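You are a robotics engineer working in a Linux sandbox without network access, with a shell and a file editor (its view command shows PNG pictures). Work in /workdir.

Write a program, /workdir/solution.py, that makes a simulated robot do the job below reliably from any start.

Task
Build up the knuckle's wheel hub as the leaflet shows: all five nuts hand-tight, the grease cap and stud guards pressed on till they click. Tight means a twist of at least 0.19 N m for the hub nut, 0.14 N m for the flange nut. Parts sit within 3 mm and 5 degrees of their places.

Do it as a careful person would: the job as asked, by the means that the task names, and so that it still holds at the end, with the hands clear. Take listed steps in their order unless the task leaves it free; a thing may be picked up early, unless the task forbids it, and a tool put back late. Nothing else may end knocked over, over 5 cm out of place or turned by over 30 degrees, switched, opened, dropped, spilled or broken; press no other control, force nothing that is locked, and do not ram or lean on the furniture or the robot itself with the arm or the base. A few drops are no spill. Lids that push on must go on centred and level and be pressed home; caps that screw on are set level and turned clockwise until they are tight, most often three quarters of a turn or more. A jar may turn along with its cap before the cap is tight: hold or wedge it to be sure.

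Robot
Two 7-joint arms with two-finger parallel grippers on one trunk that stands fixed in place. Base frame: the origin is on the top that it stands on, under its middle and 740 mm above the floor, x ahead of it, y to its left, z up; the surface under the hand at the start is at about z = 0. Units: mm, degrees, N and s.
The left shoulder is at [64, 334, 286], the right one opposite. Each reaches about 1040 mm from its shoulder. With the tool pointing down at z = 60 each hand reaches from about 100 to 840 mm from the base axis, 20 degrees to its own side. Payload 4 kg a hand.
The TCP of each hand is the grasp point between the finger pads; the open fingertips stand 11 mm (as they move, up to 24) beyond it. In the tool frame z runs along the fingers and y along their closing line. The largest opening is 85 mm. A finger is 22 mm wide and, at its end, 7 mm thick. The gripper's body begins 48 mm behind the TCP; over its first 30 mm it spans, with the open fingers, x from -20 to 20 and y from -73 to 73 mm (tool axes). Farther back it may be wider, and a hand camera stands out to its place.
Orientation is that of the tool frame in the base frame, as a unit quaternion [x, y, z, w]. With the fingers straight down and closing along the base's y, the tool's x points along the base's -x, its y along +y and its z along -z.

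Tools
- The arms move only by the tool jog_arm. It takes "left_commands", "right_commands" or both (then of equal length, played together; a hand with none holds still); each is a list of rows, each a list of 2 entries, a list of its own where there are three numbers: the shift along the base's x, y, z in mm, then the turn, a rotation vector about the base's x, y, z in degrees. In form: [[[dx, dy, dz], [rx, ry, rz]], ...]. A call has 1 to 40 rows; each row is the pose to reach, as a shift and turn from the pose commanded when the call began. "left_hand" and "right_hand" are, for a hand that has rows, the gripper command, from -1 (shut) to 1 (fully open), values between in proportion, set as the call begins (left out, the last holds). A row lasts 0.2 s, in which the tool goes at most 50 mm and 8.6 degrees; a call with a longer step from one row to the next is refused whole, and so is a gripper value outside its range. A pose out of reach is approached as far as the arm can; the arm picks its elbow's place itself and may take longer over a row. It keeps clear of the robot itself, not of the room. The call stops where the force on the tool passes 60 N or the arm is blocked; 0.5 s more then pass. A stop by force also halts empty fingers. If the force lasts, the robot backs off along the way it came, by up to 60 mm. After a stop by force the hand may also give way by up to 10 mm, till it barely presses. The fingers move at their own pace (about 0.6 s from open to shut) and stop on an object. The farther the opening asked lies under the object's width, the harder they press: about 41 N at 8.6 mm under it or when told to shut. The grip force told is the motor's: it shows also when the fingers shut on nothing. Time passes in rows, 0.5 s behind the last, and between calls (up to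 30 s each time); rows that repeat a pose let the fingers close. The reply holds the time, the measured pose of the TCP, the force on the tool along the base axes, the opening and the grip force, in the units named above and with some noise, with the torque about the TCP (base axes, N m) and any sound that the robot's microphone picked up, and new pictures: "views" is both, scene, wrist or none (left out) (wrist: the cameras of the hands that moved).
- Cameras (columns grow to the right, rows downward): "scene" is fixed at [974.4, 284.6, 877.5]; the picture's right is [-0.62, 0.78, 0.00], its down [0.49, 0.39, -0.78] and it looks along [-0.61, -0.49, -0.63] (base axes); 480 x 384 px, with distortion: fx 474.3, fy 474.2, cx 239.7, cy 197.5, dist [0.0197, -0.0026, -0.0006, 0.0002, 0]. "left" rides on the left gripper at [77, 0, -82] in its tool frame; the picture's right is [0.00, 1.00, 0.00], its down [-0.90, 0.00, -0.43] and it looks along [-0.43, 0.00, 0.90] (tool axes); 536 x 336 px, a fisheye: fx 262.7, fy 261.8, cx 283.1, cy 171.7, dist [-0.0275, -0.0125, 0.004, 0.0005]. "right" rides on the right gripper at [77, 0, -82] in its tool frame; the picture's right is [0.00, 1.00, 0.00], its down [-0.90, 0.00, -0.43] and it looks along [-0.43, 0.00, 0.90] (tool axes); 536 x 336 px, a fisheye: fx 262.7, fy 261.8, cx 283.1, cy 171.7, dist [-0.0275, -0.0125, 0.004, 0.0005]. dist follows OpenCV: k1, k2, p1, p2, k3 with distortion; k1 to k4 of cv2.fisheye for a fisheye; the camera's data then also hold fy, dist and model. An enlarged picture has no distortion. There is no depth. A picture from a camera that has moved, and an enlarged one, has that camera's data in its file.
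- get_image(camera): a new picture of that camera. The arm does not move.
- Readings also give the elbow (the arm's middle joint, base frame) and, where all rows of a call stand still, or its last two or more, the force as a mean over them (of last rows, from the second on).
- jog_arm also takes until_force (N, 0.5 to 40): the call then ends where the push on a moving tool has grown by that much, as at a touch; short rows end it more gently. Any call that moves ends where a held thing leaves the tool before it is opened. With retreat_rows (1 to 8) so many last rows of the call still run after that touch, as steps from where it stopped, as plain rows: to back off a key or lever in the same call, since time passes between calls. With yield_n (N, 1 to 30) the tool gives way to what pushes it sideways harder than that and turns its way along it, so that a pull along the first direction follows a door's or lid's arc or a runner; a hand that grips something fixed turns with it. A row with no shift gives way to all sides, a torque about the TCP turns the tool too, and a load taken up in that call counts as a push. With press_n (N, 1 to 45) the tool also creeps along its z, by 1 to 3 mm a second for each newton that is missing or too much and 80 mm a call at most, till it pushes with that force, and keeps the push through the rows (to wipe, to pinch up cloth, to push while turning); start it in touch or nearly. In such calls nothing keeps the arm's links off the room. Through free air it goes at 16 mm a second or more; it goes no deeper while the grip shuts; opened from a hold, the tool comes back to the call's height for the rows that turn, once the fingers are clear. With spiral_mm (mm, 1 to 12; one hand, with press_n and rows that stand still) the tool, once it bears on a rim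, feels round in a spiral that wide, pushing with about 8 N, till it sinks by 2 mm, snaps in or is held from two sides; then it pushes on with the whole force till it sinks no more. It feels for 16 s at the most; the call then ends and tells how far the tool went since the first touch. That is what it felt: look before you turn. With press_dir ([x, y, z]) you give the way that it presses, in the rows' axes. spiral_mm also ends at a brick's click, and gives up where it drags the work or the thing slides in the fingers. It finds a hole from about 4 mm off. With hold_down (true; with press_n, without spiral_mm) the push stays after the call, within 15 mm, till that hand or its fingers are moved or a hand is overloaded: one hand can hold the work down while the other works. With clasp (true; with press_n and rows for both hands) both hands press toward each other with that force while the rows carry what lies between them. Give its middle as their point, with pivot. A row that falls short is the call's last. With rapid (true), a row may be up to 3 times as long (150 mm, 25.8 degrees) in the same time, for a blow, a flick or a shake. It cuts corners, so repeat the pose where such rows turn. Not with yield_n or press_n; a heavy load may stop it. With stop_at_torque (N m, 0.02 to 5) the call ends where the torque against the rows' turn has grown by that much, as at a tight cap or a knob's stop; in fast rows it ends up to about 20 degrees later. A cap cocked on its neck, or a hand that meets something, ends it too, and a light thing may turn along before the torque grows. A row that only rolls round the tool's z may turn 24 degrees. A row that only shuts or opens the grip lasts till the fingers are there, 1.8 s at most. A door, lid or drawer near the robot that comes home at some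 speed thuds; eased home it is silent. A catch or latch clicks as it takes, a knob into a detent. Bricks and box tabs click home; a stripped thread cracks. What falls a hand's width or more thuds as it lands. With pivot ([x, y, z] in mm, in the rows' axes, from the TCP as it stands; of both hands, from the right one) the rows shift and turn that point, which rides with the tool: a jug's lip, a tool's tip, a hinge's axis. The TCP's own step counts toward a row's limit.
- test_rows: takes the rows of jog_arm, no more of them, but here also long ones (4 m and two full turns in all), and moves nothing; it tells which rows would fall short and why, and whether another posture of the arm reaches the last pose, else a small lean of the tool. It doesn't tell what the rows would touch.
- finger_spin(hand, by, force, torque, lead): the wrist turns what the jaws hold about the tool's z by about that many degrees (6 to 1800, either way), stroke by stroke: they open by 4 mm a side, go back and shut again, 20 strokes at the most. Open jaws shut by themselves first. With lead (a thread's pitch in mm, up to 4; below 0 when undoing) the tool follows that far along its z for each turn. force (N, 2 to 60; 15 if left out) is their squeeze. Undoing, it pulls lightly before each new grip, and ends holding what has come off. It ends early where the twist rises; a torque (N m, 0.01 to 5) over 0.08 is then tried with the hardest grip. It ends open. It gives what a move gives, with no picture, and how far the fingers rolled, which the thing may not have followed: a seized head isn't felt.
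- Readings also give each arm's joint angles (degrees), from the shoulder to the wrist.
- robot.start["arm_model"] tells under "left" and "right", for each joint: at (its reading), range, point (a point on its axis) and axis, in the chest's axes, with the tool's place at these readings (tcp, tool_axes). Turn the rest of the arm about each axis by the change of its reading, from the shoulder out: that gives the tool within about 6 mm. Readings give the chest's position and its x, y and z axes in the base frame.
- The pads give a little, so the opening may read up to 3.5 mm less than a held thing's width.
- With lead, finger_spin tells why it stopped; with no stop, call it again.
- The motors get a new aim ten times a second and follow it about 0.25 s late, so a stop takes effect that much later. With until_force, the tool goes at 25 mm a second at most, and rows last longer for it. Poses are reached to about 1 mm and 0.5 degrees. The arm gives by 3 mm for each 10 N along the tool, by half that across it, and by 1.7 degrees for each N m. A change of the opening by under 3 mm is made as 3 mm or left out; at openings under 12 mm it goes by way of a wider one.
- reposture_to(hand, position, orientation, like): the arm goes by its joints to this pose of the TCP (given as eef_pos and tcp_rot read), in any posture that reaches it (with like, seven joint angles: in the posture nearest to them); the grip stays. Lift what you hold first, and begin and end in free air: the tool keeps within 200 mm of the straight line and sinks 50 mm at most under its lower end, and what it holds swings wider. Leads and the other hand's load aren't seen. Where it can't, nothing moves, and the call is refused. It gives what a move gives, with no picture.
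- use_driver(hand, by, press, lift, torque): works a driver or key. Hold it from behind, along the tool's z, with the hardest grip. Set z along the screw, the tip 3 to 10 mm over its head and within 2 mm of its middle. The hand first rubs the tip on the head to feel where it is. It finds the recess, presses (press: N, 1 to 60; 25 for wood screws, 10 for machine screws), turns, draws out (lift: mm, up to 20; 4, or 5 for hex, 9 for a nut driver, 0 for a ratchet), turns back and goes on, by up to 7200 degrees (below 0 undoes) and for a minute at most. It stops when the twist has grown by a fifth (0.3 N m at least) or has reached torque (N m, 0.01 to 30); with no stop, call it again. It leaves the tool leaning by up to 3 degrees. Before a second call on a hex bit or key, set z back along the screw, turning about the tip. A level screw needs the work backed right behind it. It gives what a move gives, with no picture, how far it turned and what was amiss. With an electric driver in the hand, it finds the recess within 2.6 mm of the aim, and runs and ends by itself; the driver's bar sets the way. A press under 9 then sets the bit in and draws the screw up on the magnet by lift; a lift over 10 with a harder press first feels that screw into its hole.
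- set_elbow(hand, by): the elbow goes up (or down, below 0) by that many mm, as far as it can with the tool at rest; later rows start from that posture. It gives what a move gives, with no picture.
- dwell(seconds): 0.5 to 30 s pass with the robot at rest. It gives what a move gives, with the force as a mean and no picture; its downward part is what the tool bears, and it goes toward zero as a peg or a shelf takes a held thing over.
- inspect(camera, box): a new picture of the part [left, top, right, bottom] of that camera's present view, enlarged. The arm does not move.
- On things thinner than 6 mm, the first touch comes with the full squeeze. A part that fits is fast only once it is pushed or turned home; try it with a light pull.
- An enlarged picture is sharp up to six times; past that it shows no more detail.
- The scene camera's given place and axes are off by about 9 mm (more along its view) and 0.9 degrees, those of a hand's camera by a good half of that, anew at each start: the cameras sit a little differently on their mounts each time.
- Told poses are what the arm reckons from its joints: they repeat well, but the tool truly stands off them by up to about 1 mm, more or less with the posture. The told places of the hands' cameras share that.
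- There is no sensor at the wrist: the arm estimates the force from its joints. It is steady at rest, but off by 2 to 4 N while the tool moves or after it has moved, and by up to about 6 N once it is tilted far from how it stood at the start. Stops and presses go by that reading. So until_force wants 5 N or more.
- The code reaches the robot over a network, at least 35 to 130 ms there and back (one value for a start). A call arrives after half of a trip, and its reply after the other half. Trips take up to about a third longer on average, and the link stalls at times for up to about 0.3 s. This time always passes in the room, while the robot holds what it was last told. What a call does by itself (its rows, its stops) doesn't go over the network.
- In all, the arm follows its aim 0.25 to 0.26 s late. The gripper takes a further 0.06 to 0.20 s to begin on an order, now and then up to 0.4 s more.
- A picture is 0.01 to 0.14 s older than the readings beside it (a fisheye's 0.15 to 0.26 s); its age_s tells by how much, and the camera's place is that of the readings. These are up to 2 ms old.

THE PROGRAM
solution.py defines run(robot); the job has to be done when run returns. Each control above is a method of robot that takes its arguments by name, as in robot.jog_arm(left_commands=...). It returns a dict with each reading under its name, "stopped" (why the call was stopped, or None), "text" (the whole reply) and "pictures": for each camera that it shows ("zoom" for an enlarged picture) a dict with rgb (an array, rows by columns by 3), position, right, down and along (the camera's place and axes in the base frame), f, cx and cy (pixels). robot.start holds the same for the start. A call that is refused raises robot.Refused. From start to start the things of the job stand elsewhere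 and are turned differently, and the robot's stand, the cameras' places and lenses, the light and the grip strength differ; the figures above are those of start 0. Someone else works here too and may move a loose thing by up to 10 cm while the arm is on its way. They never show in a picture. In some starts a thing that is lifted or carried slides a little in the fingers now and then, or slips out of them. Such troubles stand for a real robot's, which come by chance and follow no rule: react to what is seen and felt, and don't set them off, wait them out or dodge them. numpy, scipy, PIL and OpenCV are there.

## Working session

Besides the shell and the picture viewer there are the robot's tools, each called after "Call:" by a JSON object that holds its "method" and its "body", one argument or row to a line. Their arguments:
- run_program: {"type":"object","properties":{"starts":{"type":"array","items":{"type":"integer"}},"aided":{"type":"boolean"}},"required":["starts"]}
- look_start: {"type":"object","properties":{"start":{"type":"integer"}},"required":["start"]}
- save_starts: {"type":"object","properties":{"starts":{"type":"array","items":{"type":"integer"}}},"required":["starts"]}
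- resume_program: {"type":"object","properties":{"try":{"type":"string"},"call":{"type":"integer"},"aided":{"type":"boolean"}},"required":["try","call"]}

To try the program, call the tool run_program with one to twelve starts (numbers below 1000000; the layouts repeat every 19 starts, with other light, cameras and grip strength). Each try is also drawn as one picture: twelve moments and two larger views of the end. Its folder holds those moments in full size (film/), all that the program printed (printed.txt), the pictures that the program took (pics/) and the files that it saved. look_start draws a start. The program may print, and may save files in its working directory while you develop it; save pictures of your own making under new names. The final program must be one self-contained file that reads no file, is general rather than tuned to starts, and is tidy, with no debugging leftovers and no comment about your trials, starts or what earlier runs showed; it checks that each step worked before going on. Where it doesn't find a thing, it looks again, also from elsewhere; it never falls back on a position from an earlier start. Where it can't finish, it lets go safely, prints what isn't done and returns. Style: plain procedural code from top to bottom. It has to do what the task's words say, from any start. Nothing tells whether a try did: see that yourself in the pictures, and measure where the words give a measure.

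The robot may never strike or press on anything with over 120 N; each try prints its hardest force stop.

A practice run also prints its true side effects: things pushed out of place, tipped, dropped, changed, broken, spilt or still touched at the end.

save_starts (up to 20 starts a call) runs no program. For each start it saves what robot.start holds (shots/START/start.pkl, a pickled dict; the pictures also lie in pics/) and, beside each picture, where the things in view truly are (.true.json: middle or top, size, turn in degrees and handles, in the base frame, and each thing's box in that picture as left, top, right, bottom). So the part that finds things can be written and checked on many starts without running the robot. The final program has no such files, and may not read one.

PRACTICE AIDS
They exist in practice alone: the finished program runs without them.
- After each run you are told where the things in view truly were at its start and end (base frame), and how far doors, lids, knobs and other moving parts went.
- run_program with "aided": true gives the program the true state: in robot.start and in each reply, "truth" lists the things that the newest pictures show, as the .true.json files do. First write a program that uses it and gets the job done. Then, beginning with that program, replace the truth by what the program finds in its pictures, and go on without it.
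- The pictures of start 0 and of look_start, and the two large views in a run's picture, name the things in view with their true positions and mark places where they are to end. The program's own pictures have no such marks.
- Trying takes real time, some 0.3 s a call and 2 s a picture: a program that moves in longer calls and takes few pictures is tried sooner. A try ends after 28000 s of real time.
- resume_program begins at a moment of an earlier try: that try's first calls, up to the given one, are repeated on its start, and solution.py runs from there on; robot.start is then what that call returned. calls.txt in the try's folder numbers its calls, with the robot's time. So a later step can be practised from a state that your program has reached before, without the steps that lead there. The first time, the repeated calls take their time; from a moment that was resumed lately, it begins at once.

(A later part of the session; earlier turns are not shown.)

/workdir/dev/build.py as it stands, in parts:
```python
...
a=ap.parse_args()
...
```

```bash
cd /workdir; cat src/50_steps* src/60_run*; cat dev/harness.py dev/build.py
```

```text
# ---------------------------------------------------------------- the leaflet's steps

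# The parts in their order, each with its seat in the knuckle's frame; the guards' seats turn with the hub.
STEPS = ([('bush', upright(*at, 205)) for at in EARS]
         + [('sensor', frame([-41, 87, 237], turn(Z, 114.5) @ turn(Y, 31)) @ upright(0, 0, -19)),
            ('shield', upright(0, 0, 229, 90)), ('bearing', upright(0, 0, 207, 90))]
         + [('flange nut', upright(*at, 237.3)) for at in STUDS]
         + [('seal', upright(0, 0, 251)), ('hub', upright(0, 0, 212)), ('washer', upright(0, 0, 276)),
            ('hub nut', upright(0, 0, 279)), ('cap', upright(0, 0, 276))]
         + [('guard', upright(*at, 265.5)) for at in WHEEL_STUDS])
SUNK = {'bush': 20, 'sensor': 14, 'bearing': 25, 'hub': 48}
THREAD = 9.0
TORQUE = {'flange nut': 0.25, 'hub nut': 0.3}
CLICKING = ('cap', 'guard')


# ---------------------------------------------------------------- searching

# Places of the hand (x, y, z, turn, lean) from which its camera sees the whole bench.
SURVEY = [(480, -300, 400, 5, 5), (330, -560, 400, -40, 0), (400, -640, 400, -45, 0), (190, -640, 400, -70, 0),
          (190, -270, 400, 100, 0), (180, -90, 400, 60, 0), (170, 130, 400, 75, 0), (410, 110, 390, 52, 0),
          (430, -60, 400, 35, 0), (300, -90, 360, 80, 15)]


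def survey_poses():
    return [frame([x, y, z], facing_down(yaw, lean)) for x, y, z, yaw, lean in SURVEY]


def side_poses():
    """Poses that look at the bench from other sides, and under the knuckle."""
    scene = surroundings()
    poses = [camera_pose(np.r_[at, 0], 470, facing_down(heading(at - world['knuckle'][:2, 3]), 15))
             for at in circle(100, 8, world['knuckle'][:2, 3])]
    poses += [frame([x, y, z], facing_down(yaw - 70, 10)) for x, y, z, yaw, _ in SURVEY]
    return [pose for pose in poses if way_cost([pose] + arc(pose, perch(pose)), 85, scene) < 0.1]


def scan(pose):
    visit(pose)
    take_stock(look(box=[173, 0, 393, 210]))


def loose(kind):
    return [thing for thing in things if thing['kind'] == kind]


def missing(kind):
    """How many parts of this kind are neither fitted nor known to lie somewhere."""
    return sum(step[0] == kind for step in STEPS) - sum(part['kind'] == kind for part in things + fitted)


def search(kind):
    """Looks over the bench, outward from where the last trouble was, till no part of this kind is missing."""
    for poses in (survey_poses, side_poses):
        for pose in sorted(poses(), key=lambda pose: gap(pose, world['trouble'])[0]) if missing(kind) > 0 else ():
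            scan(pose)
            if missing(kind) <= 0:
                return


def surround(kind, pose, margin):
    """Points round a part, for framing a picture."""
    hull = SHAPES[kind]['hull']
    hull = placed(pose, hull[np.hypot(hull[:, 0], hull[:, 1]) < 70])
    return np.vstack([hull + margin * side for side in (X, Y, -X, -Y)])


def bore_is_open(view, pose):
    """Whether the dark gap between the hub and the spindle shows where the washer would cover it."""
    shade = np.where(shape_mask(view, SPINDLE, upright(*pose[:2, 3]), 0), np.nan, view['tone'].mean(2))
    inner, outer = (lookup(shade, project(view, placed(pose, np.c_[circle(radius, 90), np.full(90, 1.5)])), np.nan)
                    for radius in (10.3, 14))
    return np.nanmedian(outer) - np.nanmedian(inner) > 0.6


def on_seat(kind, seat):
    """Looks at a seat. Gives the pose of the part that stands on or over it, or None."""
    shape = dict(SHAPES[kind], sunk=SUNK.get(kind, -1))
    eye = camera_pose(placed(seat, shape['middle']), 200, facing_down(0, 10))
    visit(shifted(eye, max(0.0, 345 - eye[2, 3]) * Z))
    view = look(surround(kind, seat, 25))
    shifts = np.vstack([grid([0, 0], 1.5, 0.75) + height * Z for height in np.arange(-3, 28, 0.75)]) @ seat[:3, :3].T
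    twists = range(-30, 30, 6) if kind in NUTS else range(-45, 45, 3) if kind == 'hub' else (0,)
    guesses = [seat] + sweep(view, shape, seat, shifts, view['fingers'], np.outer(twists, seat[:3, 2]), 60)[0][::10]
    fits = [fit(view, shape, guess, [1, 1, 2, 2, 2, 4], view['fingers'], 1.5) for guess in guesses]
    pose, agreement = max(fits, key=lambda result: result[1])
    world['agreement'] = agreement
    return None if agreement < 0.38 or kind == 'washer' and bore_is_open(view, pose) else pose


# ---------------------------------------------------------------- taking a part and setting it down

def holds(kind):
    width = GRIPS[kind][2]
    return reading('gripper_force') > 3 and max(1.5, 0.7 * width - 1) < reading('opening') < width + 4


def release(kind):
    set_jaws(GRIPS[kind][2] + 8)
    world['held'] = None


def about_pads(kind, rotation):
    """A rotation about the middle of the finger pads, in the tool's frame."""
    pads = (tip_reach(GRIPS[kind][2]) - 11) * Z
    return frame(pads, rotation) @ frame(-pads)


def squared_up(kind, held):
    """How a part sits once the shutting fingers have turned it parallel to them."""
    return about_pads(kind, tipping(held[:3, 2], held[:3, 2] * [1, 0, 1])) @ held


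def grip(thing, way):
    """Goes gently down the last of a way, shuts the fingers on the thing and lifts it a little.
    Gives its pose in the tool's frame."""
    kind, grasp = thing['kind'], way[0]
    world['tried'].append(grasp)
    forget(thing)
    if follow(way[:index_at(way, 18)][::-1] + [grasp], until_force=14):
        raise RuntimeError(f'the fingers touched something at the {kind}')
    if kind == 'washer' and level_at(grasp[:2, 3]) != SHAPES['washer rest']['level']:
        follow([shifted(grasp, -2 * Z)])  # a flat washer is only caught with the fingertips on its ground
    set_jaws(0)
    if not holds(kind):
        set_jaws(GRIPS[kind][2] + 10)
        raise RuntimeError(f'the {kind} is not in the fingers')
    held = squared_up(kind, np.linalg.inv(tool()) @ thing['pose'])
    held[1, 3] = squared_up(kind, np.linalg.inv(grasp) @ thing['pose'])[1, 3] if kind == 'shield' else 0.0
    world['held'] = kind, held
    roll, way = way_upright(thing, grasp, surroundings()) if needs_righting(thing, grasp) else ([], way)
    world['way'] = roll + way
    arrive(roll + way[1:4], within=5)
    return held


def pick(thing, seat, way):
    """Takes a thing, after a close look at it on the way down. Gives its pose in the tool's frame."""
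    kind, first = thing['kind'], way[0]
    enter(way, index_at(way, 75), GRIPS[kind][2] + 10, within=5)
    if 'outlet' not in thing:
        take_stock(look(surround(kind, thing['pose'], 45)))
    if not any(thing is other for other in loose(kind)):
        raise RuntimeError(f'the {kind} is no longer where it was')
    way = plan_pick(thing, seat, lambda grasp: max(gap(grasp, first)) < 22)
    if way is None:
        raise RuntimeError(f'the {kind} does not lie as it seemed')
    world['way'], near = way, index_at(way, 18)
    arrive(way[near:max(near + 1, len(way) - len(ahead(way, tool())))][::-1], within=1.0)
    return in_hand(kind, grip(thing, way))


def fit_held(view, kind, guess):
    """The held part's pose near a guess, and how well it agrees with the view."""
    shape, axes = SHAPES[kind], view['tool'][:3, :3]
    shifts = grid([0, 0], 9, 0.75)[:, [0, 2, 1]] @ axes.T
    twists = range(-30, 30, 10) if kind in NUTS else (0,)
    spins = [tilt * axes[:, 1] + twist * guess[:3, 2] for tilt in range(-15, 16, 3) for twist in twists]
    starts = [guess] + sweep(view, shape, guess, shifts, view['fingers'], spins)[0][::5]
    fits = [fit(view, shape, start, [2, 0.3, 1.5, 0.5, 3, 3], view['fingers'], 1.5, axes) for start in starts]
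    return max(fits, key=lambda result: result[1] - 0.01 * gap(result[0], guess)[0])


def in_hand(kind, held):
    """Where the part truly sits in the hand. Its distance from the camera is believed only if clearly changed."""
    shape, hand = SHAPES[kind], tool()
    if not holds(kind):
        raise RuntimeError(f'the {kind} has slipped out')
    view = look(surround(kind, hand @ held, 14))
    pose, agreement = fit_held(view, kind, hand @ held)
    for swing in (20, -20, 40, -40, 60, -60) if agreement < 0.4 else ():
        other = fit_held(view, kind, hand @ about_pads(kind, turn(Y, swing)) @ held)
        if other[1] > max(0.4, agreement + 0.05):
            pose, agreement = other
    ray = placed(pose, shape['middle']) - view['pose'][:3, 3]
    ray /= np.linalg.norm(ray)
    doubt = np.clip((placed(pose, shape['middle']) - placed(hand @ held, shape['middle'])) @ ray, -1.2, 1.2)
    world['agreement'] = agreement
    if agreement < 0.27:
        raise RuntimeError(f'the {kind} does not sit in the fingers as it should')
    world['held'] = kind, np.linalg.inv(hand) @ shifted(pose, -doubt * ray)
    return world['held'][1]


def carry(kind, held, way, goal):
    """Takes the held part to a pose on another way."""
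    route = plan_carry(kind, held, ahead(world['way'], tool()), goal)
    world['way'] = route + ahead(way, goal)
    arrive(route, within=5)
    world['way'] = way


def set_down(kind, held):
    """Lays the held part on a free spot of the bench."""
    way = plan_set_down(kind, held)
    if way is None:
        raise RuntimeError(f'there is no room to set the {kind} down')
    carry(kind, held, way, way[3])
    follow(line(way[3], shifted(way[0], -2 * Z), 4), until_force=8)
    things.append(dict(kind=kind, pose=tool() @ held, score=1.3, sharpness=0.0))
    release(kind)


def untried(grasp):
    return sum(max(gap(grasp, other)) < 10 for other in world['tried']) < 2


def pass_across(thing):
    """Has the left arm move a thing to a free spot, if it can grasp it. Gives whether it did."""
    world['hand'] = 'left'
    way = plan_pick(thing, None, untried)
    world['hand'] = 'right'
    if way:
        change_hand('left')
        enter(way, index_at(way, 18), GRIPS[thing['kind']][2] + 10, within=1.0)
        set_down(thing['kind'], grip(thing, way))
    return way is not None


def free_up(thing):
    """Takes one measure for a thing that the right hand cannot grasp: a better look, a neighbour moved aside,
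    or the left arm."""
    if not thing.get('studied'):
        thing.update(studied=True, sharpness=0.0)
        for pose in sorted(side_poses(), key=lambda pose: gap(pose, thing['pose'])[0])[:2]:
            scan(pose)
        return
    if pass_across(thing):
        return
    for other in sorted(things, key=lambda other: gap(other['pose'], thing['pose'])[0]):
        if other is not thing and other['kind'] in GRIPS and gap(other['pose'], thing['pose'])[0] < 160:
            way = plan_pick(other, None, untried)
            if way:
                return set_down(other['kind'], pick(other, None, way))
    thing['studied'] = False
    raise LookupError(f"there is no way to grasp the {thing['kind']}")


def fetch(kind, seat):
    """Picks up a part of this kind, and gives its pose in the tool's frame; or makes one easier to grasp."""
    search(kind)
    if not loose(kind):
        raise LookupError(f'no {kind} is to be seen')
    for thing in sorted(loose(kind), key=lambda thing: ('outlet' not in thing, -thing['pose'][2, 2].round(1))):
        way = plan_pick(thing, seat, untried)
        if way:
            return pick(thing, seat, way)
    return free_up(thing)


# ---------------------------------------------------------------- fitting a part

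def standing(seat, pose):
    """How far a part stands above its seat and beside it, and by how much it is tilted."""
    offset = placed(np.linalg.inv(seat), pose[:3, 3])
    return offset[2], np.hypot(*offset[:2]), angle_between(seat[:3, 2], pose[:3, 2])


def insert(kind, seat, held):
    """Lowers the held part from over its seat, feeling for the hole where it catches, and always with a nut."""
    axis = seat[:3, 2]
    hover = seat @ upright(0, 0, hover_height(seat))
    for _ in range(3):
        held = in_hand(kind, held)
        arrive(line(tool(), hover @ np.linalg.inv(held), 15) + [hover @ np.linalg.inv(held)], within=1.0)
        for feel in (True, False):
            goal = max(shortfall(kind, held), THREAD * (kind in NUTS))
            follow(line(tool(), shifted(tool(), (goal - 3 - standing(seat, tool() @ held)[0]) * axis), 4), until_force=10)
            held = in_hand(kind, held)
            low = standing(seat, tool() @ held)[0] < goal + (5 if kind in CLICKING + LARGE else 2)
            if low and not (feel and kind in NUTS):
                return
            if feel:
                follow([tool()] * 2, press_n=12, spiral_mm=4, press_dir=(-axis).tolist())
        arrive(line(tool(), shifted(tool(), (hover_height(seat) - standing(seat, tool() @ held)[0]) * axis), 15), within=5)
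    raise RuntimeError(f'the {kind} does not go onto its seat')


def place(kind, seat, held):
    """Puts the held part on its seat, or on the bench if it needs another grasp for that."""
    way, seat, _ = way_in(kind, seat, held, surroundings(), arm_terms(tool())[5])
    if way is None:
        return set_down(kind, held)
    world['visited'] = True
    carry(kind, held, way, seat @ upright(0, 0, hover_height(seat)) @ np.linalg.inv(held))
    world['clicked'] = False
    insert(kind, seat, held)
    if kind in CLICKING:
        follow([tool()] * 10, press_n=28, press_dir=(-seat[:3, 2]).tolist())
    release(kind)


def tighten(kind, pose):
    """Takes a nut on its thread straight from above, and runs it down till it is hand-tight."""
    width = GRIPS[kind][2] + 9
    way = way_in(kind, pose, np.linalg.inv(frame([0, 0, 5.5 + tip_reach(width)], FLIP)), surroundings())[0]
    if way is None:
        raise RuntimeError(f'the hand cannot get at the {kind}')
    enter(way, 1, width, within=1.0)
    if follow(line(way[1], way[0], 4), until_force=12):
        raise RuntimeError(f'the fingers touched something at the {kind}')
    for _ in range(5):
        if act('finger_spin', hand='right', by=1080, lead=1.5, torque=TORQUE[kind])['stopped']:
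            break
    world['tight'] = 'torque asked for' in readings['text']


def advance(kind, seat):
    """Takes a step of the leaflet one stage further, by what is seen on the seat. Gives the part's pose once it is home."""
    pose = on_seat(kind, seat) if world['visited'] else None
    if pose is not None:
        height, beside, tilt = standing(seat, pose)
        fast = world['tight'] if kind in NUTS else world['clicked'] or kind not in CLICKING
        in_line = beside < 6 and tilt < max(4, 280 / SHAPES[kind]['size'].max())
        if in_line:
            pose = frame(placed(seat, height * Z), tipping(pose[:3, 2], seat[:3, 2]) @ pose[:3, :3])
        if in_line and fast and height < (5 if kind in LARGE else 3.8):
            return pose
        if in_line and kind in NUTS and height < THREAD + 3.5:
            return tighten(kind, pose)
        things[:] = [thing for thing in things if 'outlet' not in thing]
        things.append(dict(kind=kind, pose=pose, outlet=max(30, hover_height(seat) - height) * seat[:3, 2],
                           score=1.3, sharpness=0.0))
    held = fetch(kind, seat)
    return None if held is None else place(kind, seat, held)


def recover():
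    """Gets the hand empty, and the right one to a perch."""
    if world['held'] and holds(world['held'][0]):
        set_down(*world['held'])
    world['held'] = None
    change_hand('right')
    leave()


def install(kind, seat):
    """Does one step of the leaflet, going on from whatever goes wrong."""
    world.update(visited=False, clicked=False, tight=False, tried=[], held=None)
    patience = 18
    while patience > 0:
        patience -= 1
        try:
            recover()
            pose = advance(kind, seat)
        except (RuntimeError, LookupError, world['robot'].Refused) as trouble:
            print(f'Going on after trouble with the {kind}: {trouble}')
            world['trouble'] = tool()
            patience -= 5 * isinstance(trouble, LookupError)
            continue
        if pose is not None:
            twist = heading((seat[:3, :3].T @ pose[:3, :3])[:, 0]) if kind in ('hub',) + NUTS else 0.0
            fitted.append(dict(kind=kind, pose=seat @ upright(0, 0, 0, twist)))
            return
    raise RuntimeError(f'the {kind} could not be fitted')


def seat_of(kind, seat):
    """A step's seat in the base frame. The hub is looked at once more before the cap hides its middle."""
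    hub = next((part for part in fitted if part['kind'] == 'hub'), None)
    if kind == 'cap':
        pose = on_seat('hub', hub['pose'])
        if pose is not None:
            hub['pose'] = upright(*hub['pose'][:3, 3], heading(pose[:3, 0]))
    if kind == 'guard':
        return upright(*hub['pose'][:2, 3], 0, heading(hub['pose'][:3, 0])) @ seat
    return world['knuckle'] @ seat


def prepare(robot):
    axes = Rot.from_matrix(np.array([[0, 1, 0], [-0.9033, 0, -0.429], [-0.429, 0, 0.9033]]).T).as_matrix()
    world.update(mount=frame([77, 0, -82], axes), lens=robot.start['pictures']['right'])
    world['hand'] = 'left'
    reposture(parking())
    world['hand'] = 'right'
    reposture(frame([310, -255, 470], facing_down(0)))
    world['trouble'] = tool()
    learn_wood(find_knuckle())
    for pose in survey_poses():
        scan(pose)


def let_go():
    """Leaves the hands empty and clear."""
    try:
        recover()
    except (RuntimeError, world['robot'].Refused) as trouble:
        print(f'The hand could not be put away: {trouble}')
        if world['held']:
            release(world['held'][0])


def run(robot):
    world.update(robot=robot, held=None, way=[])
    readings.update(robot.start)
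    try:
        prepare(robot)
        for kind, seat in STEPS:
            install(kind, seat_of(kind, seat))
        print('The hub is built up.')
    except (RuntimeError, robot.Refused) as trouble:
        print(f'Giving up, as {trouble}. Not fitted:', ', '.join(kind for kind, _ in STEPS[len(fitted):]))
    let_go()


# ================= dev harness
import pickle,base64,time,traceback,zlib
np.set_printoptions(precision=1,suppress=True,linewidth=200)
LOGF=open('trace.txt','w'); N=[0]; T0=time.time()
_print=print
def print(*a): _print(*a,file=LOGF,flush=True)
def say(*a): _print(*a); print(*a)
_act=act
CAP=3600
class Late(Exception): pass
def act(control,**a):
    if time.time()-T0>CAP: raise Late('wall time is up')
    try: r=_act(control,**a)
    except Exception as e:
        print('REFUSED',control,e); N[0]+=1; raise
    N[0]+=1
    if control not in('inspect','get_image'):
        h=a.get('hand') or ('left' if 'left_commands' in a else 'right')
        extra={k:(np.round(v,2).tolist() if not isinstance(v,str) else v) for k,v in a.items() if not k.endswith('commands') and k not in('hand','like','position','orientation')}
        txt=' | '.join(l for l in r['text'].split('\n') if not l.startswith(('left','right','chest','clock','stops so far','truth')) and l)
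        txt=txt.replace('; the commanded pose is now the measured one','')
        print(N[0],control[:6],('L' if h=='left' else '')+str(len(a.get(h+'_commands',[]))),extra or '','t%.0f'%r['clock'],np.array(r[h+'_eef_pos']),'F',np.array(r[h+'_force']),'op',r[h+'_opening'],round(r[h+'_gripper_force']),'q3',round(r[h+'_joint angles'][2]),txt[:260])
    return r
VIEWS=[]
_look=look
def look(points=None,box=None):
    v=_look(points,box); v['n']=N[0]
    cv2.imwrite(f'v{N[0]:04d}.png',v['rgb'][...,::-1]); VIEWS.append(dict(n=N[0],f=v['f'],centre=v['centre'],tool=v['tool'],opening=v['opening'],mount=world['mount'].copy(),fits=[]))
    print(N[0],'look')
    for t in readings.get('truth',[]):
        if t['name'].endswith(world.get('kind','#')) and (t['centre'][2]>100 or t['tilt']>5) and not any(np.linalg.norm(placed(f['pose'],SHAPES[f['kind']]['middle'])-t['centre'])<4 for f in fitted): print('   TRUTH',t['name'],t['centre'],t['yaw'],t['tilt'],t['foot_top_z'])
    return v
def pp(P): return f"{P[:3,3]} yaw {heading(P[:3,0]):.1f} axis {np.degrees(P[:2,2])}"
_in_hand=in_hand
def in_hand(kind,held):
    world['agreement']=-1
    try: h=_in_hand(kind,held)
    except RuntimeError: print('   INHAND failed q',world['agreement']); raise
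    pass; VIEWS[-1]['fits'].append((kind,tool()@held,tool()@h))
    d=np.linalg.inv(world['knuckle'])@tool()@h
    print('   INHAND',kind,'shift',h[:3,3]-held[:3,3],'turn',Rot.from_matrix(h[:3,:3]@held[:3,:3].T).as_rotvec(degrees=True),'rel',pp(d),'q %.2f'%world['agreement'])
    return h
_on_seat=on_seat
def on_seat(kind,seat):
    p=_on_seat(kind,seat)
    if p is not None: VIEWS[-1]['fits'].append((kind,seat,p))
    print('   ONSEAT',kind,None if p is None else (pp(np.linalg.inv(world['knuckle'])@p),np.array(standing(seat,p))),'q %.2f'%world['agreement'])
    return p
_pick=pick
def pick(thing,seat,way):
    h=np.linalg.inv(way[0])@thing['pose']
    print('   PICK',thing['kind'],pp(thing['pose']),'tilt %.0f slant %.0f askew %.0f'%(angle_between(thing['pose'][:3,2],Z),angle_between(way[0][:3,2],-Z),angle_between(h[:3,2],-Z)))
    return _pick(thing,seat,way)
_take=take_stock
def take_stock(v):
    before={id(t):(t['kind'],t['pose']) for t in things}; keep=list(things); _take(v)
    for t in keep:
        if not any(t is o for o in things): print('   GONE',t['kind'],t['pose'][:3,3])
    for t in things:
        if id(t) not in before or before[id(t)][0]!=t['kind'] or angle_between(before[id(t)][1][:3,2],t['pose'][:3,2])>20: print('   NEW',t['kind'],t['pose'][:3,3],'tilt %.0f s %.2f'%(angle_between(t['pose'][:3,2],Z),t['score']))
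    VIEWS[-1]['fits']+=[(t['kind'],t['pose'],t['pose']) for t in things]
def checkpoint(step):
    state=dict(world={k:v for k,v in world.items() if k!='robot'},things=things,fitted=fitted,step=step,n=N[0])
    pickle.dump(state,open(f'cp{step:02d}.pkl','wb')); pickle.dump(VIEWS,open('views.pkl','wb'))
    print(f'=== step {step} call {N[0]} wall {time.time()-T0:.0f}',STEPS[step][0] if step<len(STEPS) else '')
def run(robot):
    world.update(robot=robot,held=None,way=[]); readings.update(robot.start); first=0
    try:
        if RESUME:
            s=pickle.loads(zlib.decompress(base64.b64decode(RESUME))); world.update(s['world']); things[:]=s['things']; fitted[:]=s['fitted']; first=s['step']; N[0]=s['n']
        if RESUME: fitted.extend(dict(kind=k,pose=world['knuckle']@q) for k,q in STEPS[len(fitted):first])
        else: prepare(robot)
        for step in range(first,LAST):
            checkpoint(step); kind,seat=STEPS[step]; world['kind']=kind
            if step not in SKIP: install(kind,seat_of(kind,seat))
            else: fitted.append(dict(kind=kind,pose=world['knuckle']@seat))
        checkpoint(LAST); say('finished at',readings['clock'],'wall',round(time.time()-T0))
    except Exception:
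        print(traceback.format_exc()); say(traceback.format_exc()[-150:]); say('failed in step',world.get('kind'),readings['clock'])
    pickle.dump(VIEWS,open('views.pkl','wb')); checkpoint(99); globals()['CAP']=1e9; let_go()
import sys,glob,base64,zlib,argparse
ap=argparse.ArgumentParser(); ap.add_argument('--cp'); ap.add_argument('--last',default='len(STEPS)'); ap.add_argument('--skip',default=''); ap.add_argument('--final',action='store_true'); ap.add_argument('--extra')
a=ap.parse_args()
s=''.join(open(f).read() for f in sorted(glob.glob('/workdir/src/*.py')))
if not a.final:
    s+=open('/workdir/dev/harness.py').read()
    s+=f"RESUME={base64.b64encode(zlib.compress(open(a.cp,'rb').read())).decode() if a.cp else None!r}\nLAST={a.last}\nSKIP=[{a.skip}]\n"
    if a.extra: s+=open(a.extra).read()
open('/workdir/solution.py','w').write(s); compile(s,'s','exec'); print(len(s.split('\n')),'lines')
```

```bash
cd /workdir; python3 - <<'E'
s=open('dev/build.py').read()
s=s.replace("if not a.final:\n","if a.final: s=''.join(l for l in s.splitlines(True) if \"world['agreement']\" not in l)\nif not a.final:\n")
open('dev/build.py','w').write(s)
E
cp -r src /tmp/src_022; python3 dev/build.py --final; grep -n "agreement'\]" solution.py; cat dev/ev.sh dev/tr.sh; cat /tmp/sub.py
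```

```text
1615 lines
#!/bin/bash
# ev.sh run... : events per step
for r in "$@"; do echo "== $r"; python3 - /workdir/runs/$r/trace.txt <<'PY'
import sys,re
out=[];cur=None
for l in open(sys.argv[1]):
    m=re.match(r'=== step (\d+) call (\d+) wall \d+ ?(.*)',l)
    if m: cur=[f'{m[1]} {m[3]} @{m[2]}:']; out.append(cur); continue
    if cur is None:
        cur=['prep']; out.append(cur)
    if 'PICK' in l: cur.append('p')
    if l.startswith('Going on'):
        t=l.split(': ',1)[1].strip()
        cur.append('SLIP' if 'left the tool' in t else '['+re.sub(r'the (bush|sensor|shield|bearing|flange nut|seal|hub nut|hub|washer|cap|guard) ?','',t)[:42]+']')
    if 'REFUSED' in l: cur.append('REFUSED')
    if 'thud' in l: cur.append('thud')
    if 'spiral' in l: cur.append('s')
    if re.match(r'\d+ jog_ar L',l) and 'L' not in cur[-1:]: cur.append('L')
    if 'ONSEAT' in l:
        m=re.search(r'array\(\[(.*)\]\)\) q (.*)',l); cur.append('('+','.join(x.strip() for x in m[1].split(','))+')' if m else '(none)')
for c in out:
    if len(c)>3 or (len(c)==3 and c[1]!='p'): print('  ',' '.join(c)[:600])
PY
done
#!/bin/bash
# tr.sh run [from-pattern] [to-pattern]
sed -n "/${2:-.}/,/${3:-NEVER}/p" /workdir/runs/$1/trace.txt | grep -v "^ .*File\|^  *[~^]" | sed "s/the force on the tool changed by as much as was asked.*/FORCE/; s/ (right hand)//; s/'right_hand'/rh/; s/jog_ar/j/; s/  */ /g; s/\[ /[/g; s/ \]/]/g" | cut -c1-190
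def sub(p,pairs):
    p='/workdir/'+p
    s=open(p).read()
    for a,b in pairs:
        assert s.count(a)>=1,(p,a)
        s=s.replace(a,b)
    open(p,'w').write(s)
def between(p,a,b,new):
    p='/workdir/'+p
    s=open(p).read(); i=s.index(a); j=s.index(b,i) if b else len(s)
    open(p,'w').write(s[:i]+new+s[j:])
```

Call:
{"method": "run_program", "body": {
  "starts": [52,53]
}}

```text
start 52: the program ran to its end; ended at 1907 s after 582 calls; force stops 0; side effects: none; picture: runs/023_start52/film.png
truly, at the start (base frame, mm): splash shield middle [218.0, -541.0, 8.0], turned -98.0 degrees; bearing unit middle [406.0, -541.0, 24.0], turned -67.0 degrees; grease seal middle [389.0, -731.0, 4.0], turned -132.0 degrees; wheel hub middle [205.0, -129.0, 38.0], turned 175.0 degrees; hub washer middle [215.0, 85.0, 14.0], turned 90.0 degrees; guide bush middle [193.0, 28.0, 15.0], turned 153.0 degrees; guide bush middle [149.0, 173.0, 15.0], turned -59.0 degrees; speed sensor middle [293.0, 80.0, 19.0], turned -6.0 degrees; flange nut middle [379.0, -76.0, 7.0], turned -164.0 degrees; flange nut middle [121.0, 21.0, 7.0], turned 89.0 degrees; flange nut middle [348.0, 170.0, 7.0], turned -138.0 degrees; flange nut middle [371.0, -155.0, 7.0], turned 31.0 degrees; hub nut middle [498.0, 21.0, 7.0], turned -1.0 degrees; grease cap middle [235.0, 225.0, 12.0], turned -11.0 degrees; stud guard middle [301.0, -141.0, 13.0], turned 95.0 degrees; stud guard middle [428.0, 1.0, 13.0], turned 12.0 degrees
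truly, at the end (base frame, mm): splash shield middle [300.0, -315.0, 237.0], turned 90.0 degrees; bearing unit middle [315.0, -300.0, 231.0], turned -91.0 degrees; grease seal middle [315.0, -300.0, 255.0], turned -75.0 degrees; wheel hub middle [315.0, -300.0, 250.0], turned 90.0 degrees; hub washer middle [315.0, -300.0, 277.0], turned 30.0 degrees; guide bush middle [405.0, -362.0, 220.0], turned 80.0 degrees; guide bush middle [405.0, -234.0, 220.0], turned -121.0 degrees; speed sensor middle [274.0, -213.0, 237.0], turned 59.0 degrees; flange nut middle [279.0, -257.0, 243.0], turned 129.0 degrees; flange nut middle [351.0, -343.0, 243.0], turned -32.0 degrees; flange nut middle [279.0, -343.0, 243.0], turned 152.0 degrees; flange nut middle [351.0, -257.0, 243.0], turned -23.0 degrees; hub nut middle [315.0, -300.0, 285.0], turned -52.0 degrees; grease cap middle [315.0, -300.0, 288.0], turned -71.0 degrees; stud guard middle [349.0, -265.0, 278.0], turned 69.0 degrees; stud guard middle [280.0, -335.0, 278.0], turned 12.0 degrees
Going on after trouble with the flange nut: the flange nut is not in the fingers
Going on after trouble with the flange nut: the flange nut is no longer where it was
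The hub is built up.

start 53: the program ran to its end; ended at 1793 s after 508 calls; force stops 0; side effects: none; picture: runs/023_start53/film.png
truly, at the start (base frame, mm): splash shield middle [178.0, -684.0, 8.0], turned 35.0 degrees; bearing unit middle [336.0, -484.0, 24.0], turned -75.0 degrees; grease seal middle [422.0, -758.0, 4.0], turned -25.0 degrees; wheel hub middle [138.0, -89.0, 38.0], turned -155.0 degrees; hub washer middle [215.0, 85.0, 14.0], turned 90.0 degrees; guide bush middle [480.0, 24.0, 15.0], turned -107.0 degrees; guide bush middle [400.0, 4.0, 15.0], turned -130.0 degrees; speed sensor middle [329.0, 98.0, 19.0], turned 148.0 degrees; flange nut middle [405.0, 67.0, 7.0], turned 150.0 degrees; flange nut middle [129.0, 47.0, 7.0], turned -25.0 degrees; flange nut middle [401.0, -356.0, 7.0], turned -173.0 degrees; flange nut middle [462.0, 131.0, 7.0], turned -179.0 degrees; hub nut middle [460.0, -316.0, 7.0], turned 87.0 degrees; grease cap middle [429.0, 181.0, 12.0], turned 85.0 degrees; stud guard middle [135.0, 8.0, 13.0], turned 169.0 degrees; stud guard middle [360.0, -135.0, 13.0], turned -39.0 degrees
truly, at the end (base frame, mm): splash shield middle [299.0, -315.0, 237.0], turned 90.0 degrees; bearing unit middle [315.0, -300.0, 231.0], turned -90.0 degrees; grease seal middle [315.0, -299.0, 255.0], turned 35.0 degrees; wheel hub middle [315.0, -300.0, 250.0], turned -180.0 degrees; hub washer middle [315.0, -300.0, 277.0], turned 30.0 degrees; guide bush middle [405.0, -362.0, 220.0], turned -152.0 degrees; guide bush middle [405.0, -234.0, 220.0], turned -159.0 degrees; speed sensor middle [274.0, -213.0, 237.0], turned -146.0 degrees; flange nut middle [279.0, -257.0, 243.0], turned 103.0 degrees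; flange nut middle [351.0, -257.0, 243.0], turned -117.0 degrees; flange nut middle [351.0, -343.0, 243.0], turned -170.0 degrees; flange nut middle [279.0, -343.0, 243.0], turned 122.0 degrees; hub nut middle [315.0, -300.0, 285.0], turned 71.0 degrees; grease cap middle [315.0, -300.0, 288.0], turned 39.0 degrees; stud guard middle [350.0, -265.0, 278.0], turned 64.0 degrees; stud guard middle [350.0, -335.0, 278.0], turned -85.0 degrees
The hub is built up.
```

View /workdir/runs/023_start52/film.png

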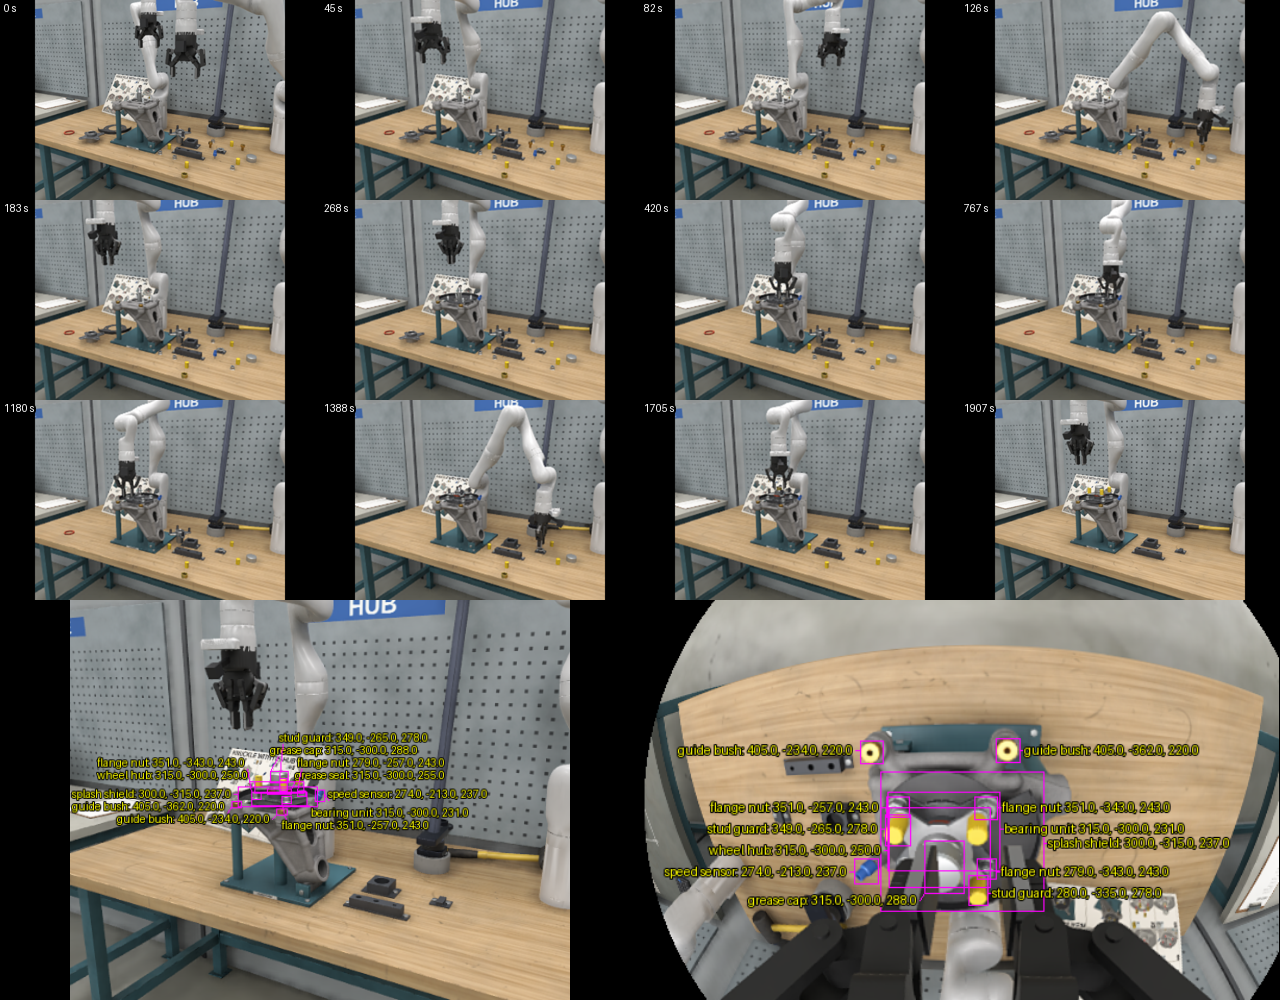

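```bash
cd /workdir; ls runs/023_start52 runs/023_start52/film; dev/ev.sh 022_start45 022_start47 022_start42 022_start41 022_start50
```

```text
runs/023_start52:
calls.txt
film
film.png
pics
printed.txt
solution.py

runs/023_start52/film:
00_0s.png
01_45s.png
02_82s.png
03_126s.png
04_183s.png
05_268s.png
06_420s.png
07_767s.png
08_1180s.png
09_1388s.png
10_1705s.png
11_1907s.png
== 022_start45
   2 sensor @96: p [is no longer where it was] p s (-0.,2.4,4.6)
   3 shield @124: p [is not in the fingers] p (1.9,0.7,0.1)
   5 flange nut @177: p s (10.1,0.4,1.4) (-1.6,1.1,0.7)
   6 flange nut @210: p s (10.4,0.3,1.2) (-1.5,1.5,0.9)
   7 flange nut @244: p s (10.1,0.3,0.9) (0.3,1.,1.1)
   8 flange nut @278: p s (10.3,0.2,1.1) (-1.9,1.1,2.7)
   12 hub nut @370: p s (7.2,1.5,1.8) (-2.5,2.,1.5)
   13 cap @404: (1.3,0.9,0.1) p (-0.6,1.4,0.8)
   16 guard @470: p [has slipped out] p thud s (0.5,1.7,4.3)
   17 guard @601: p s s (2.9,0.1,2.8)
== 022_start47
   3 shield @115: p [does not sit in the fingers as it should] (none) p (2.3,0.8,0.3)
   5 flange nut @179: p [is not in the fingers] p s (10.,0.2,0.9) (1.5,0.4,1.1)
   6 flange nut @225: p s (10.1,0.5,1.) (-0.7,1.1,0.9)
   7 flange nut @258: p s (10.5,0.8,0.6) (-0.7,0.6,0.5)
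   8 flange nut @292: p s (9.,2.,0.7) (-1.9,1.4,0.6)
   10 hub @344: p p (1.2,0.7,0.2)
   11 washer @380: p thud SLIP (none) p [is not in the fingers] (none) p [is not in the fingers] (none) p [is not in the fingers] (none) p [is not in the fingers] (none) p [is not in the fingers] (none) p [is not in the fingers] (none) p (1.1,0.3,0.2)
   12 hub nut @526: p s (7.3,1.2,0.2) (-2.5,1.1,1.2)
   13 cap @561: (1.9,0.7,0.2) p (-0.2,1.1,0.6)
   14 guard @585: p s (1.2,0.6,2.5)
   15 guard @609: p s (1.5,0.9,2.8)
   16 guard @633: p s s (0.7,1.6,2.7)
   17 guard @667: p s (0.8,0.7,2.5)
== 022_start42
   2 sensor @97: p s (0.4,3.6,4.6)
   4 bearing @141: p s (-0.3,0.1,0.4)
   5 flange nut @163: p s (11.3,0.5,0.9) (0.5,1.2,1.1)
   6 flange nut @197: p s (11.1,0.3,1.) (-2.6,1.4,2.6)
   7 flange nut @234: p s (11.1,0.1,1.) (0.9,2.2,0.9)
   8 flange nut @269: p [is no longer where it was] p s (10.,0.8,1.) (-0.1,0.9,0.8)
   12 hub nut @459: p s (8.9,2.2,1.2) (-0.8,1.6,1.3)
   13 cap @497: (1.,0.8,0.2) p (-0.5,0.6,0.6)
   14 guard @522: p s (0.9,0.9,2.4)
   16 guard @568: p s (0.9,0.4,2.3)
   17 guard @593: p s (0.7,1.2,2.5)
== 022_start41
   2 sensor @95: p s (-0.6,2.3,4.6)
   5 flange nut @157: p s (10.6,0.3,1.) (1.1,0.2,1.1)
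   6 flange nut @190: p s (10.5,0.2,0.6) (-3.,1.6,2.4)
   7 flange nut @223: p s (10.6,1.1,1.2) (-0.5,0.2,0.9)
   8 flange nut @256: p s (10.8,0.7,0.5) (-1.4,1.,0.4)
   12 hub nut @348: p s (7.,1.6,0.3) (-3.1,1.9,1.8)
   13 cap @381: (0.9,0.4,0.4) p (-0.6,0.3,0.4)
   15 guard @427: p s (2.5,0.7,2.5)
   17 guard @472: p p [is no longer where it was] p s s s [does not go onto its seat] (none) p (none) p (none) p s (0.6,0.8,2.5)
== 022_start50
   1 bush @76: p SLIP p [does not lie as it seemed] p p p SLIP p [stopped in row 26 (right hand): the arm wa] [stopped in row 3 (right hand): the arm was] [stopped in row 3 (right hand): the arm was] [stopped in row 3 (right hand): the arm was] [stopped in row 2 (right hand): the arm was] [stopped in row 2 (right hand): the arm was] [stopped in row 2 (right hand): the arm was] [stopped in row 2 (right hand): the arm was] [stopped in row 2 (right hand): the arm was] [stopped in row 2 (right hand): the arm was] [stopped in row 3 (right hand): the arm was] [stopped in row 2 (right hand): the arm was
```

```bash
cd /workdir; dev/tr.sh 022_start45 "=== step 16" "=== step 17" | grep -v "^[0-9]* look" | cut -c1-170 | head -70
```

```text
=== step 16 call 470 wall 2223 guard
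471 j 2 t1734 [335.9 -263.3 430.2] F [0.4 -2. -0.8] op 24.8 0 q3 6 
 PICK guard [247.2 8.6 -0.1] yaw -0.0 axis [0. 0.] tilt 0 slant 0 askew 0
472 repost 0 t1738 [246.8 9.4 429.7] F [2.8 -2.5 0.3] op 24.8 0 q3 0 
473 j 15 {rh: -0.36} t1741 [248.2 8. 123.6] F [2.1 -1.4 1.7] op 28.1 0 q3 0 
475 j 5 t1745 [246.5 9.4 48.9] F [1.3 -1.8 1.4] op 28.1 0 q3 0 
476 j 3 {'until_force': 14} t1747 [247.5 8.4 28.8] F [2.2 -1.1 1.9] op 28.1 0 q3 0 
477 j 1 {rh: -1.0} t1748 [247.5 8.4 28.7] F [2.3 -1.2 1.9] op 16.6 35 q3 0 
478 j 3 t1749 [247.9 9.3 58.6] F [2.2 -1.6 -1.6] op 16.6 0 q3 0 
 INHAND failed q -1
Going on after trouble with the guard: the guard has slipped out
479 j 18 t1753 [246.5 8.4 430.7] F [2.2 -1.9 -1.4] op 16.6 35 q3 -1 
480 j 4 t1755 [314.6 -10.6 430.2] F [0.2 -1.3 0.7] op 16.6 35 q3 3 
481 j 4 t1756 [299. -90.1 360.2] F [2. -1.4 -0.8] op 16.6 35 q3 2 
 TRUTH stud guard [299.0, -93.0, 344.0] 89.0 15 [330.0, 359.0]
483 j 3 t1759 [314.2 -11. 430.4] F [1.1 -2.4 0.3] op 16.6 35 q3 1 
484 j 5 t1761 [180.2 -90.5 429.6] F [2.4 -1.2 0.2] op 16.6 34 q3 -4 
485 j 2 t1762 [180. -89.1 399.9] F [1.2 -1.4 1.5] op 16.6 35 q3 -5 
 TRUTH stud guard [181.0, -88.0, 384.0] 69.0 1 [371.0, 397.0]
487 j 1 t1764 [180.2 -91.1 430.9] F [1.9 -1.4 -0.2] op 16.6 35 q3 -4 
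488 j 6 t1766 [250.5 100.6 428.8] F [1. -2.8 0.] op 16.6 35 q3 -3 
489 j 4 t1767 [170. 129. 400.8] F [3. -1.7 -0.4] op 16.6 35 q3 -8 
 TRUTH stud guard [171.0, 130.0, 385.0] 84.0 0 [372.0, 398.0]
491 j 3 t1771 [252.1 99.8 430.4] F [1.4 -1.3 -0.2] op 16.6 35 q3 -4 
492 j 3 t1773 [351.6 38.4 430.1] F [1.2 -2.5 -0.8] op 16.6 35 q3 0 
493 j 4 t1775 [410.6 108.8 390.6] F [1.3 -0.1 -0.2] op 16.6 35 q3 0 
 TRUTH stud guard [412.0, 110.0, 375.0] 61.0 0 [362.0, 388.0]
495 j 3 t1778 [353. 38.8 428.7] F [0.9 -2. 0.3] op 16.6 35 q3 0 
496 j 4 t1779 [429.5 -60.3 430.9] F [0.9 -0.3 -0.3] op 16.6 35 q3 8 
497 j 2 t1780 [430. -60. 400.8] F [1.7 -2. 0.6] op 16.6 35 q3 7 
 TRUTH stud guard [431.0, -60.0, 385.0] 44.0 1 [372.0, 398.0]
499 j 1 t1784 [430. -59.9 428.9] F [1.9 -2.5 -0.8] op 16.6 35 q3 7 
500 j 10 t1786 [286.8 -224.7 430.2] F [2.6 -1.2 1.2] op 16.6 35 q3 5 
501 j 4 t1788 [190.3 -270.8 399.7] F [2.7 -1.5 0.7] op 16.6 35 q3 4 
 TRUTH stud guard [191.0, -270.0, 384.0] 109.0 0 [371.0, 397.0]
503 j 3 t1792 [286.1 -225.5 430.9] F [1.2 -2.1 -0.4] op 16.6 35 q3 6 
504 j 14 t1796 [507.7 -296.7 429.9] F [1.7 -1.3 -0.7] op 16.6 35 q3 20 
505 j 3 t1797 [479.6 -300.2 400.6] F [2.1 -1.2 1.1] op 16.6 35 q3 20 
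 TRUTH stud guard [479.0, -300.0, 384.0] 14.0 6 [370.0, 398.0]
507 j 2 t1800 [507.5 -297.6 429.7] F [-0.3 -1.6 -1.] op 16.6 35 q3 20 
508 repost 0 t1804 [329.8 -559.5 430.2] F [1.8 -1.3 0.3] op 16.6 35 q3 4 
509 j 2 t1805 [330.6 -560.1 399.6] F [1.5 -1.5 1.5] op 16.6 35 q3 4 
 TRUTH stud guard [331.0, -561.0, 383.0] -31.0 1 [371.0, 396.0]
 NEW rack [-14.9 -634.1 0.3] tilt 0 s 1.34
511 j 1 t1807 [329.2 -560.2 431.1] F [1.2 -1.4 0.1] op 16.6 35 q3 4 
512 repost 0 t1809 [189.1 -640.1 429.8] F [2.1 -2. -0.3] op 16.6 35 q3 9 
513 j 2 t1810 [191. -639.2 400.6] F [2.5 -2.3 0.5] op 16.6 36 q3 9 
 TRUTH stud guard [191.0, -640.0, 385.0] -61.0 1 [372.0, 398.0]
 NEW hub holder [-26.9 -741.7 0.1] tilt 0 s 1.38
515 j 1 t1813 [189.6 -640.1 429.8] F [2.1 -1.9 -0.3] op 16.6 35 q3 10 
516 repost 0 t1815 [400.3 -639.7 430.4] F [0.3 -2.5 1.1] op 16.6 35 q3 1 
517 j 2 t1816 [399.7 -639.8 400.2] F [1.9 -2.3 0.3] op 16.6 35 q3 1 
 TRUTH stud guard [400.0, -641.0, 384.0] -36.0 0 [371.0, 397.0]
519 j 1 t1817 [399.6 -639.9 429.8] F [2.8 -1.8 -0.1] op 16.6 35 q3 1 
520 repost 0 t1820 [509. -278.1 430.2] F [1.4 -3. 0.6] op 16.6 35 q3 -2 
521 repost 0 t1823 [311.9 36.6 430.1] F [2.4 -2.3 0.] op 16.6 35 q3 -2 
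522 j 5 t1825 [311.8 -44.5 336.7] F [1.4 -2.1 0.4] op 16.6 34 q3 -2 
 TRUTH stud guard [312.0, -48.0, 321.0] 100.0 15 [306.0, 336.0]
524 j 4 t1829 [312.6 36.4 430.6] F [1.6 -2.3 -1.] op 16.6 35 q3 -4 
525 j 12 t1832 [353.5 -81. 430.] F [0.6 -1.5 -0.6] op 16.6 35 q3 10 
526 j 4 t1834 [299.2 -89.6 360.] F [2.8 -2. 1.1] op 16.6 35 q3 13 
 TRUTH stud guard [297.0, -90.0, 344.0] 19.0 11 [330.0, 359.0]
528 j 3 t1837 [353.6 -80.9 430.3] F [0.7 -2.6 -0.6] op 16.6 35 q3 13 
529 repost 0 t1842 [167.9 -86.8 430.5] F [3.1 -1.5 -0.2] op 16.6 35 q3 -4 
530 j 5 t1843 [132.1 -120.5 336.5] F [2.6 -1.8 1.1] op 16.6 35 q3 -17 
 TRUTH stud guard [135.0, -123.0, 321.0] 145.0 16 [306.0, 336.0]
532 j 4 t1845 [168.8 -86.6 430.3] F [0.4 -2.8 -1.3] op 16.6 35 q3 -1 
533 j 18 t1849 [233. -99.4 429.8] F [0.5 -1.4 -0.3] op 16.6 35 q3 -4 
534 j 3 t1850 [178.9 -89.8 400.5] F [2.9 -2.1 -1.1] op 16.6 35 q3 -4 
 TRUTH stud guard [177.0, -90.0, 385.0] -1.0 11 [370.0, 399.0]
```

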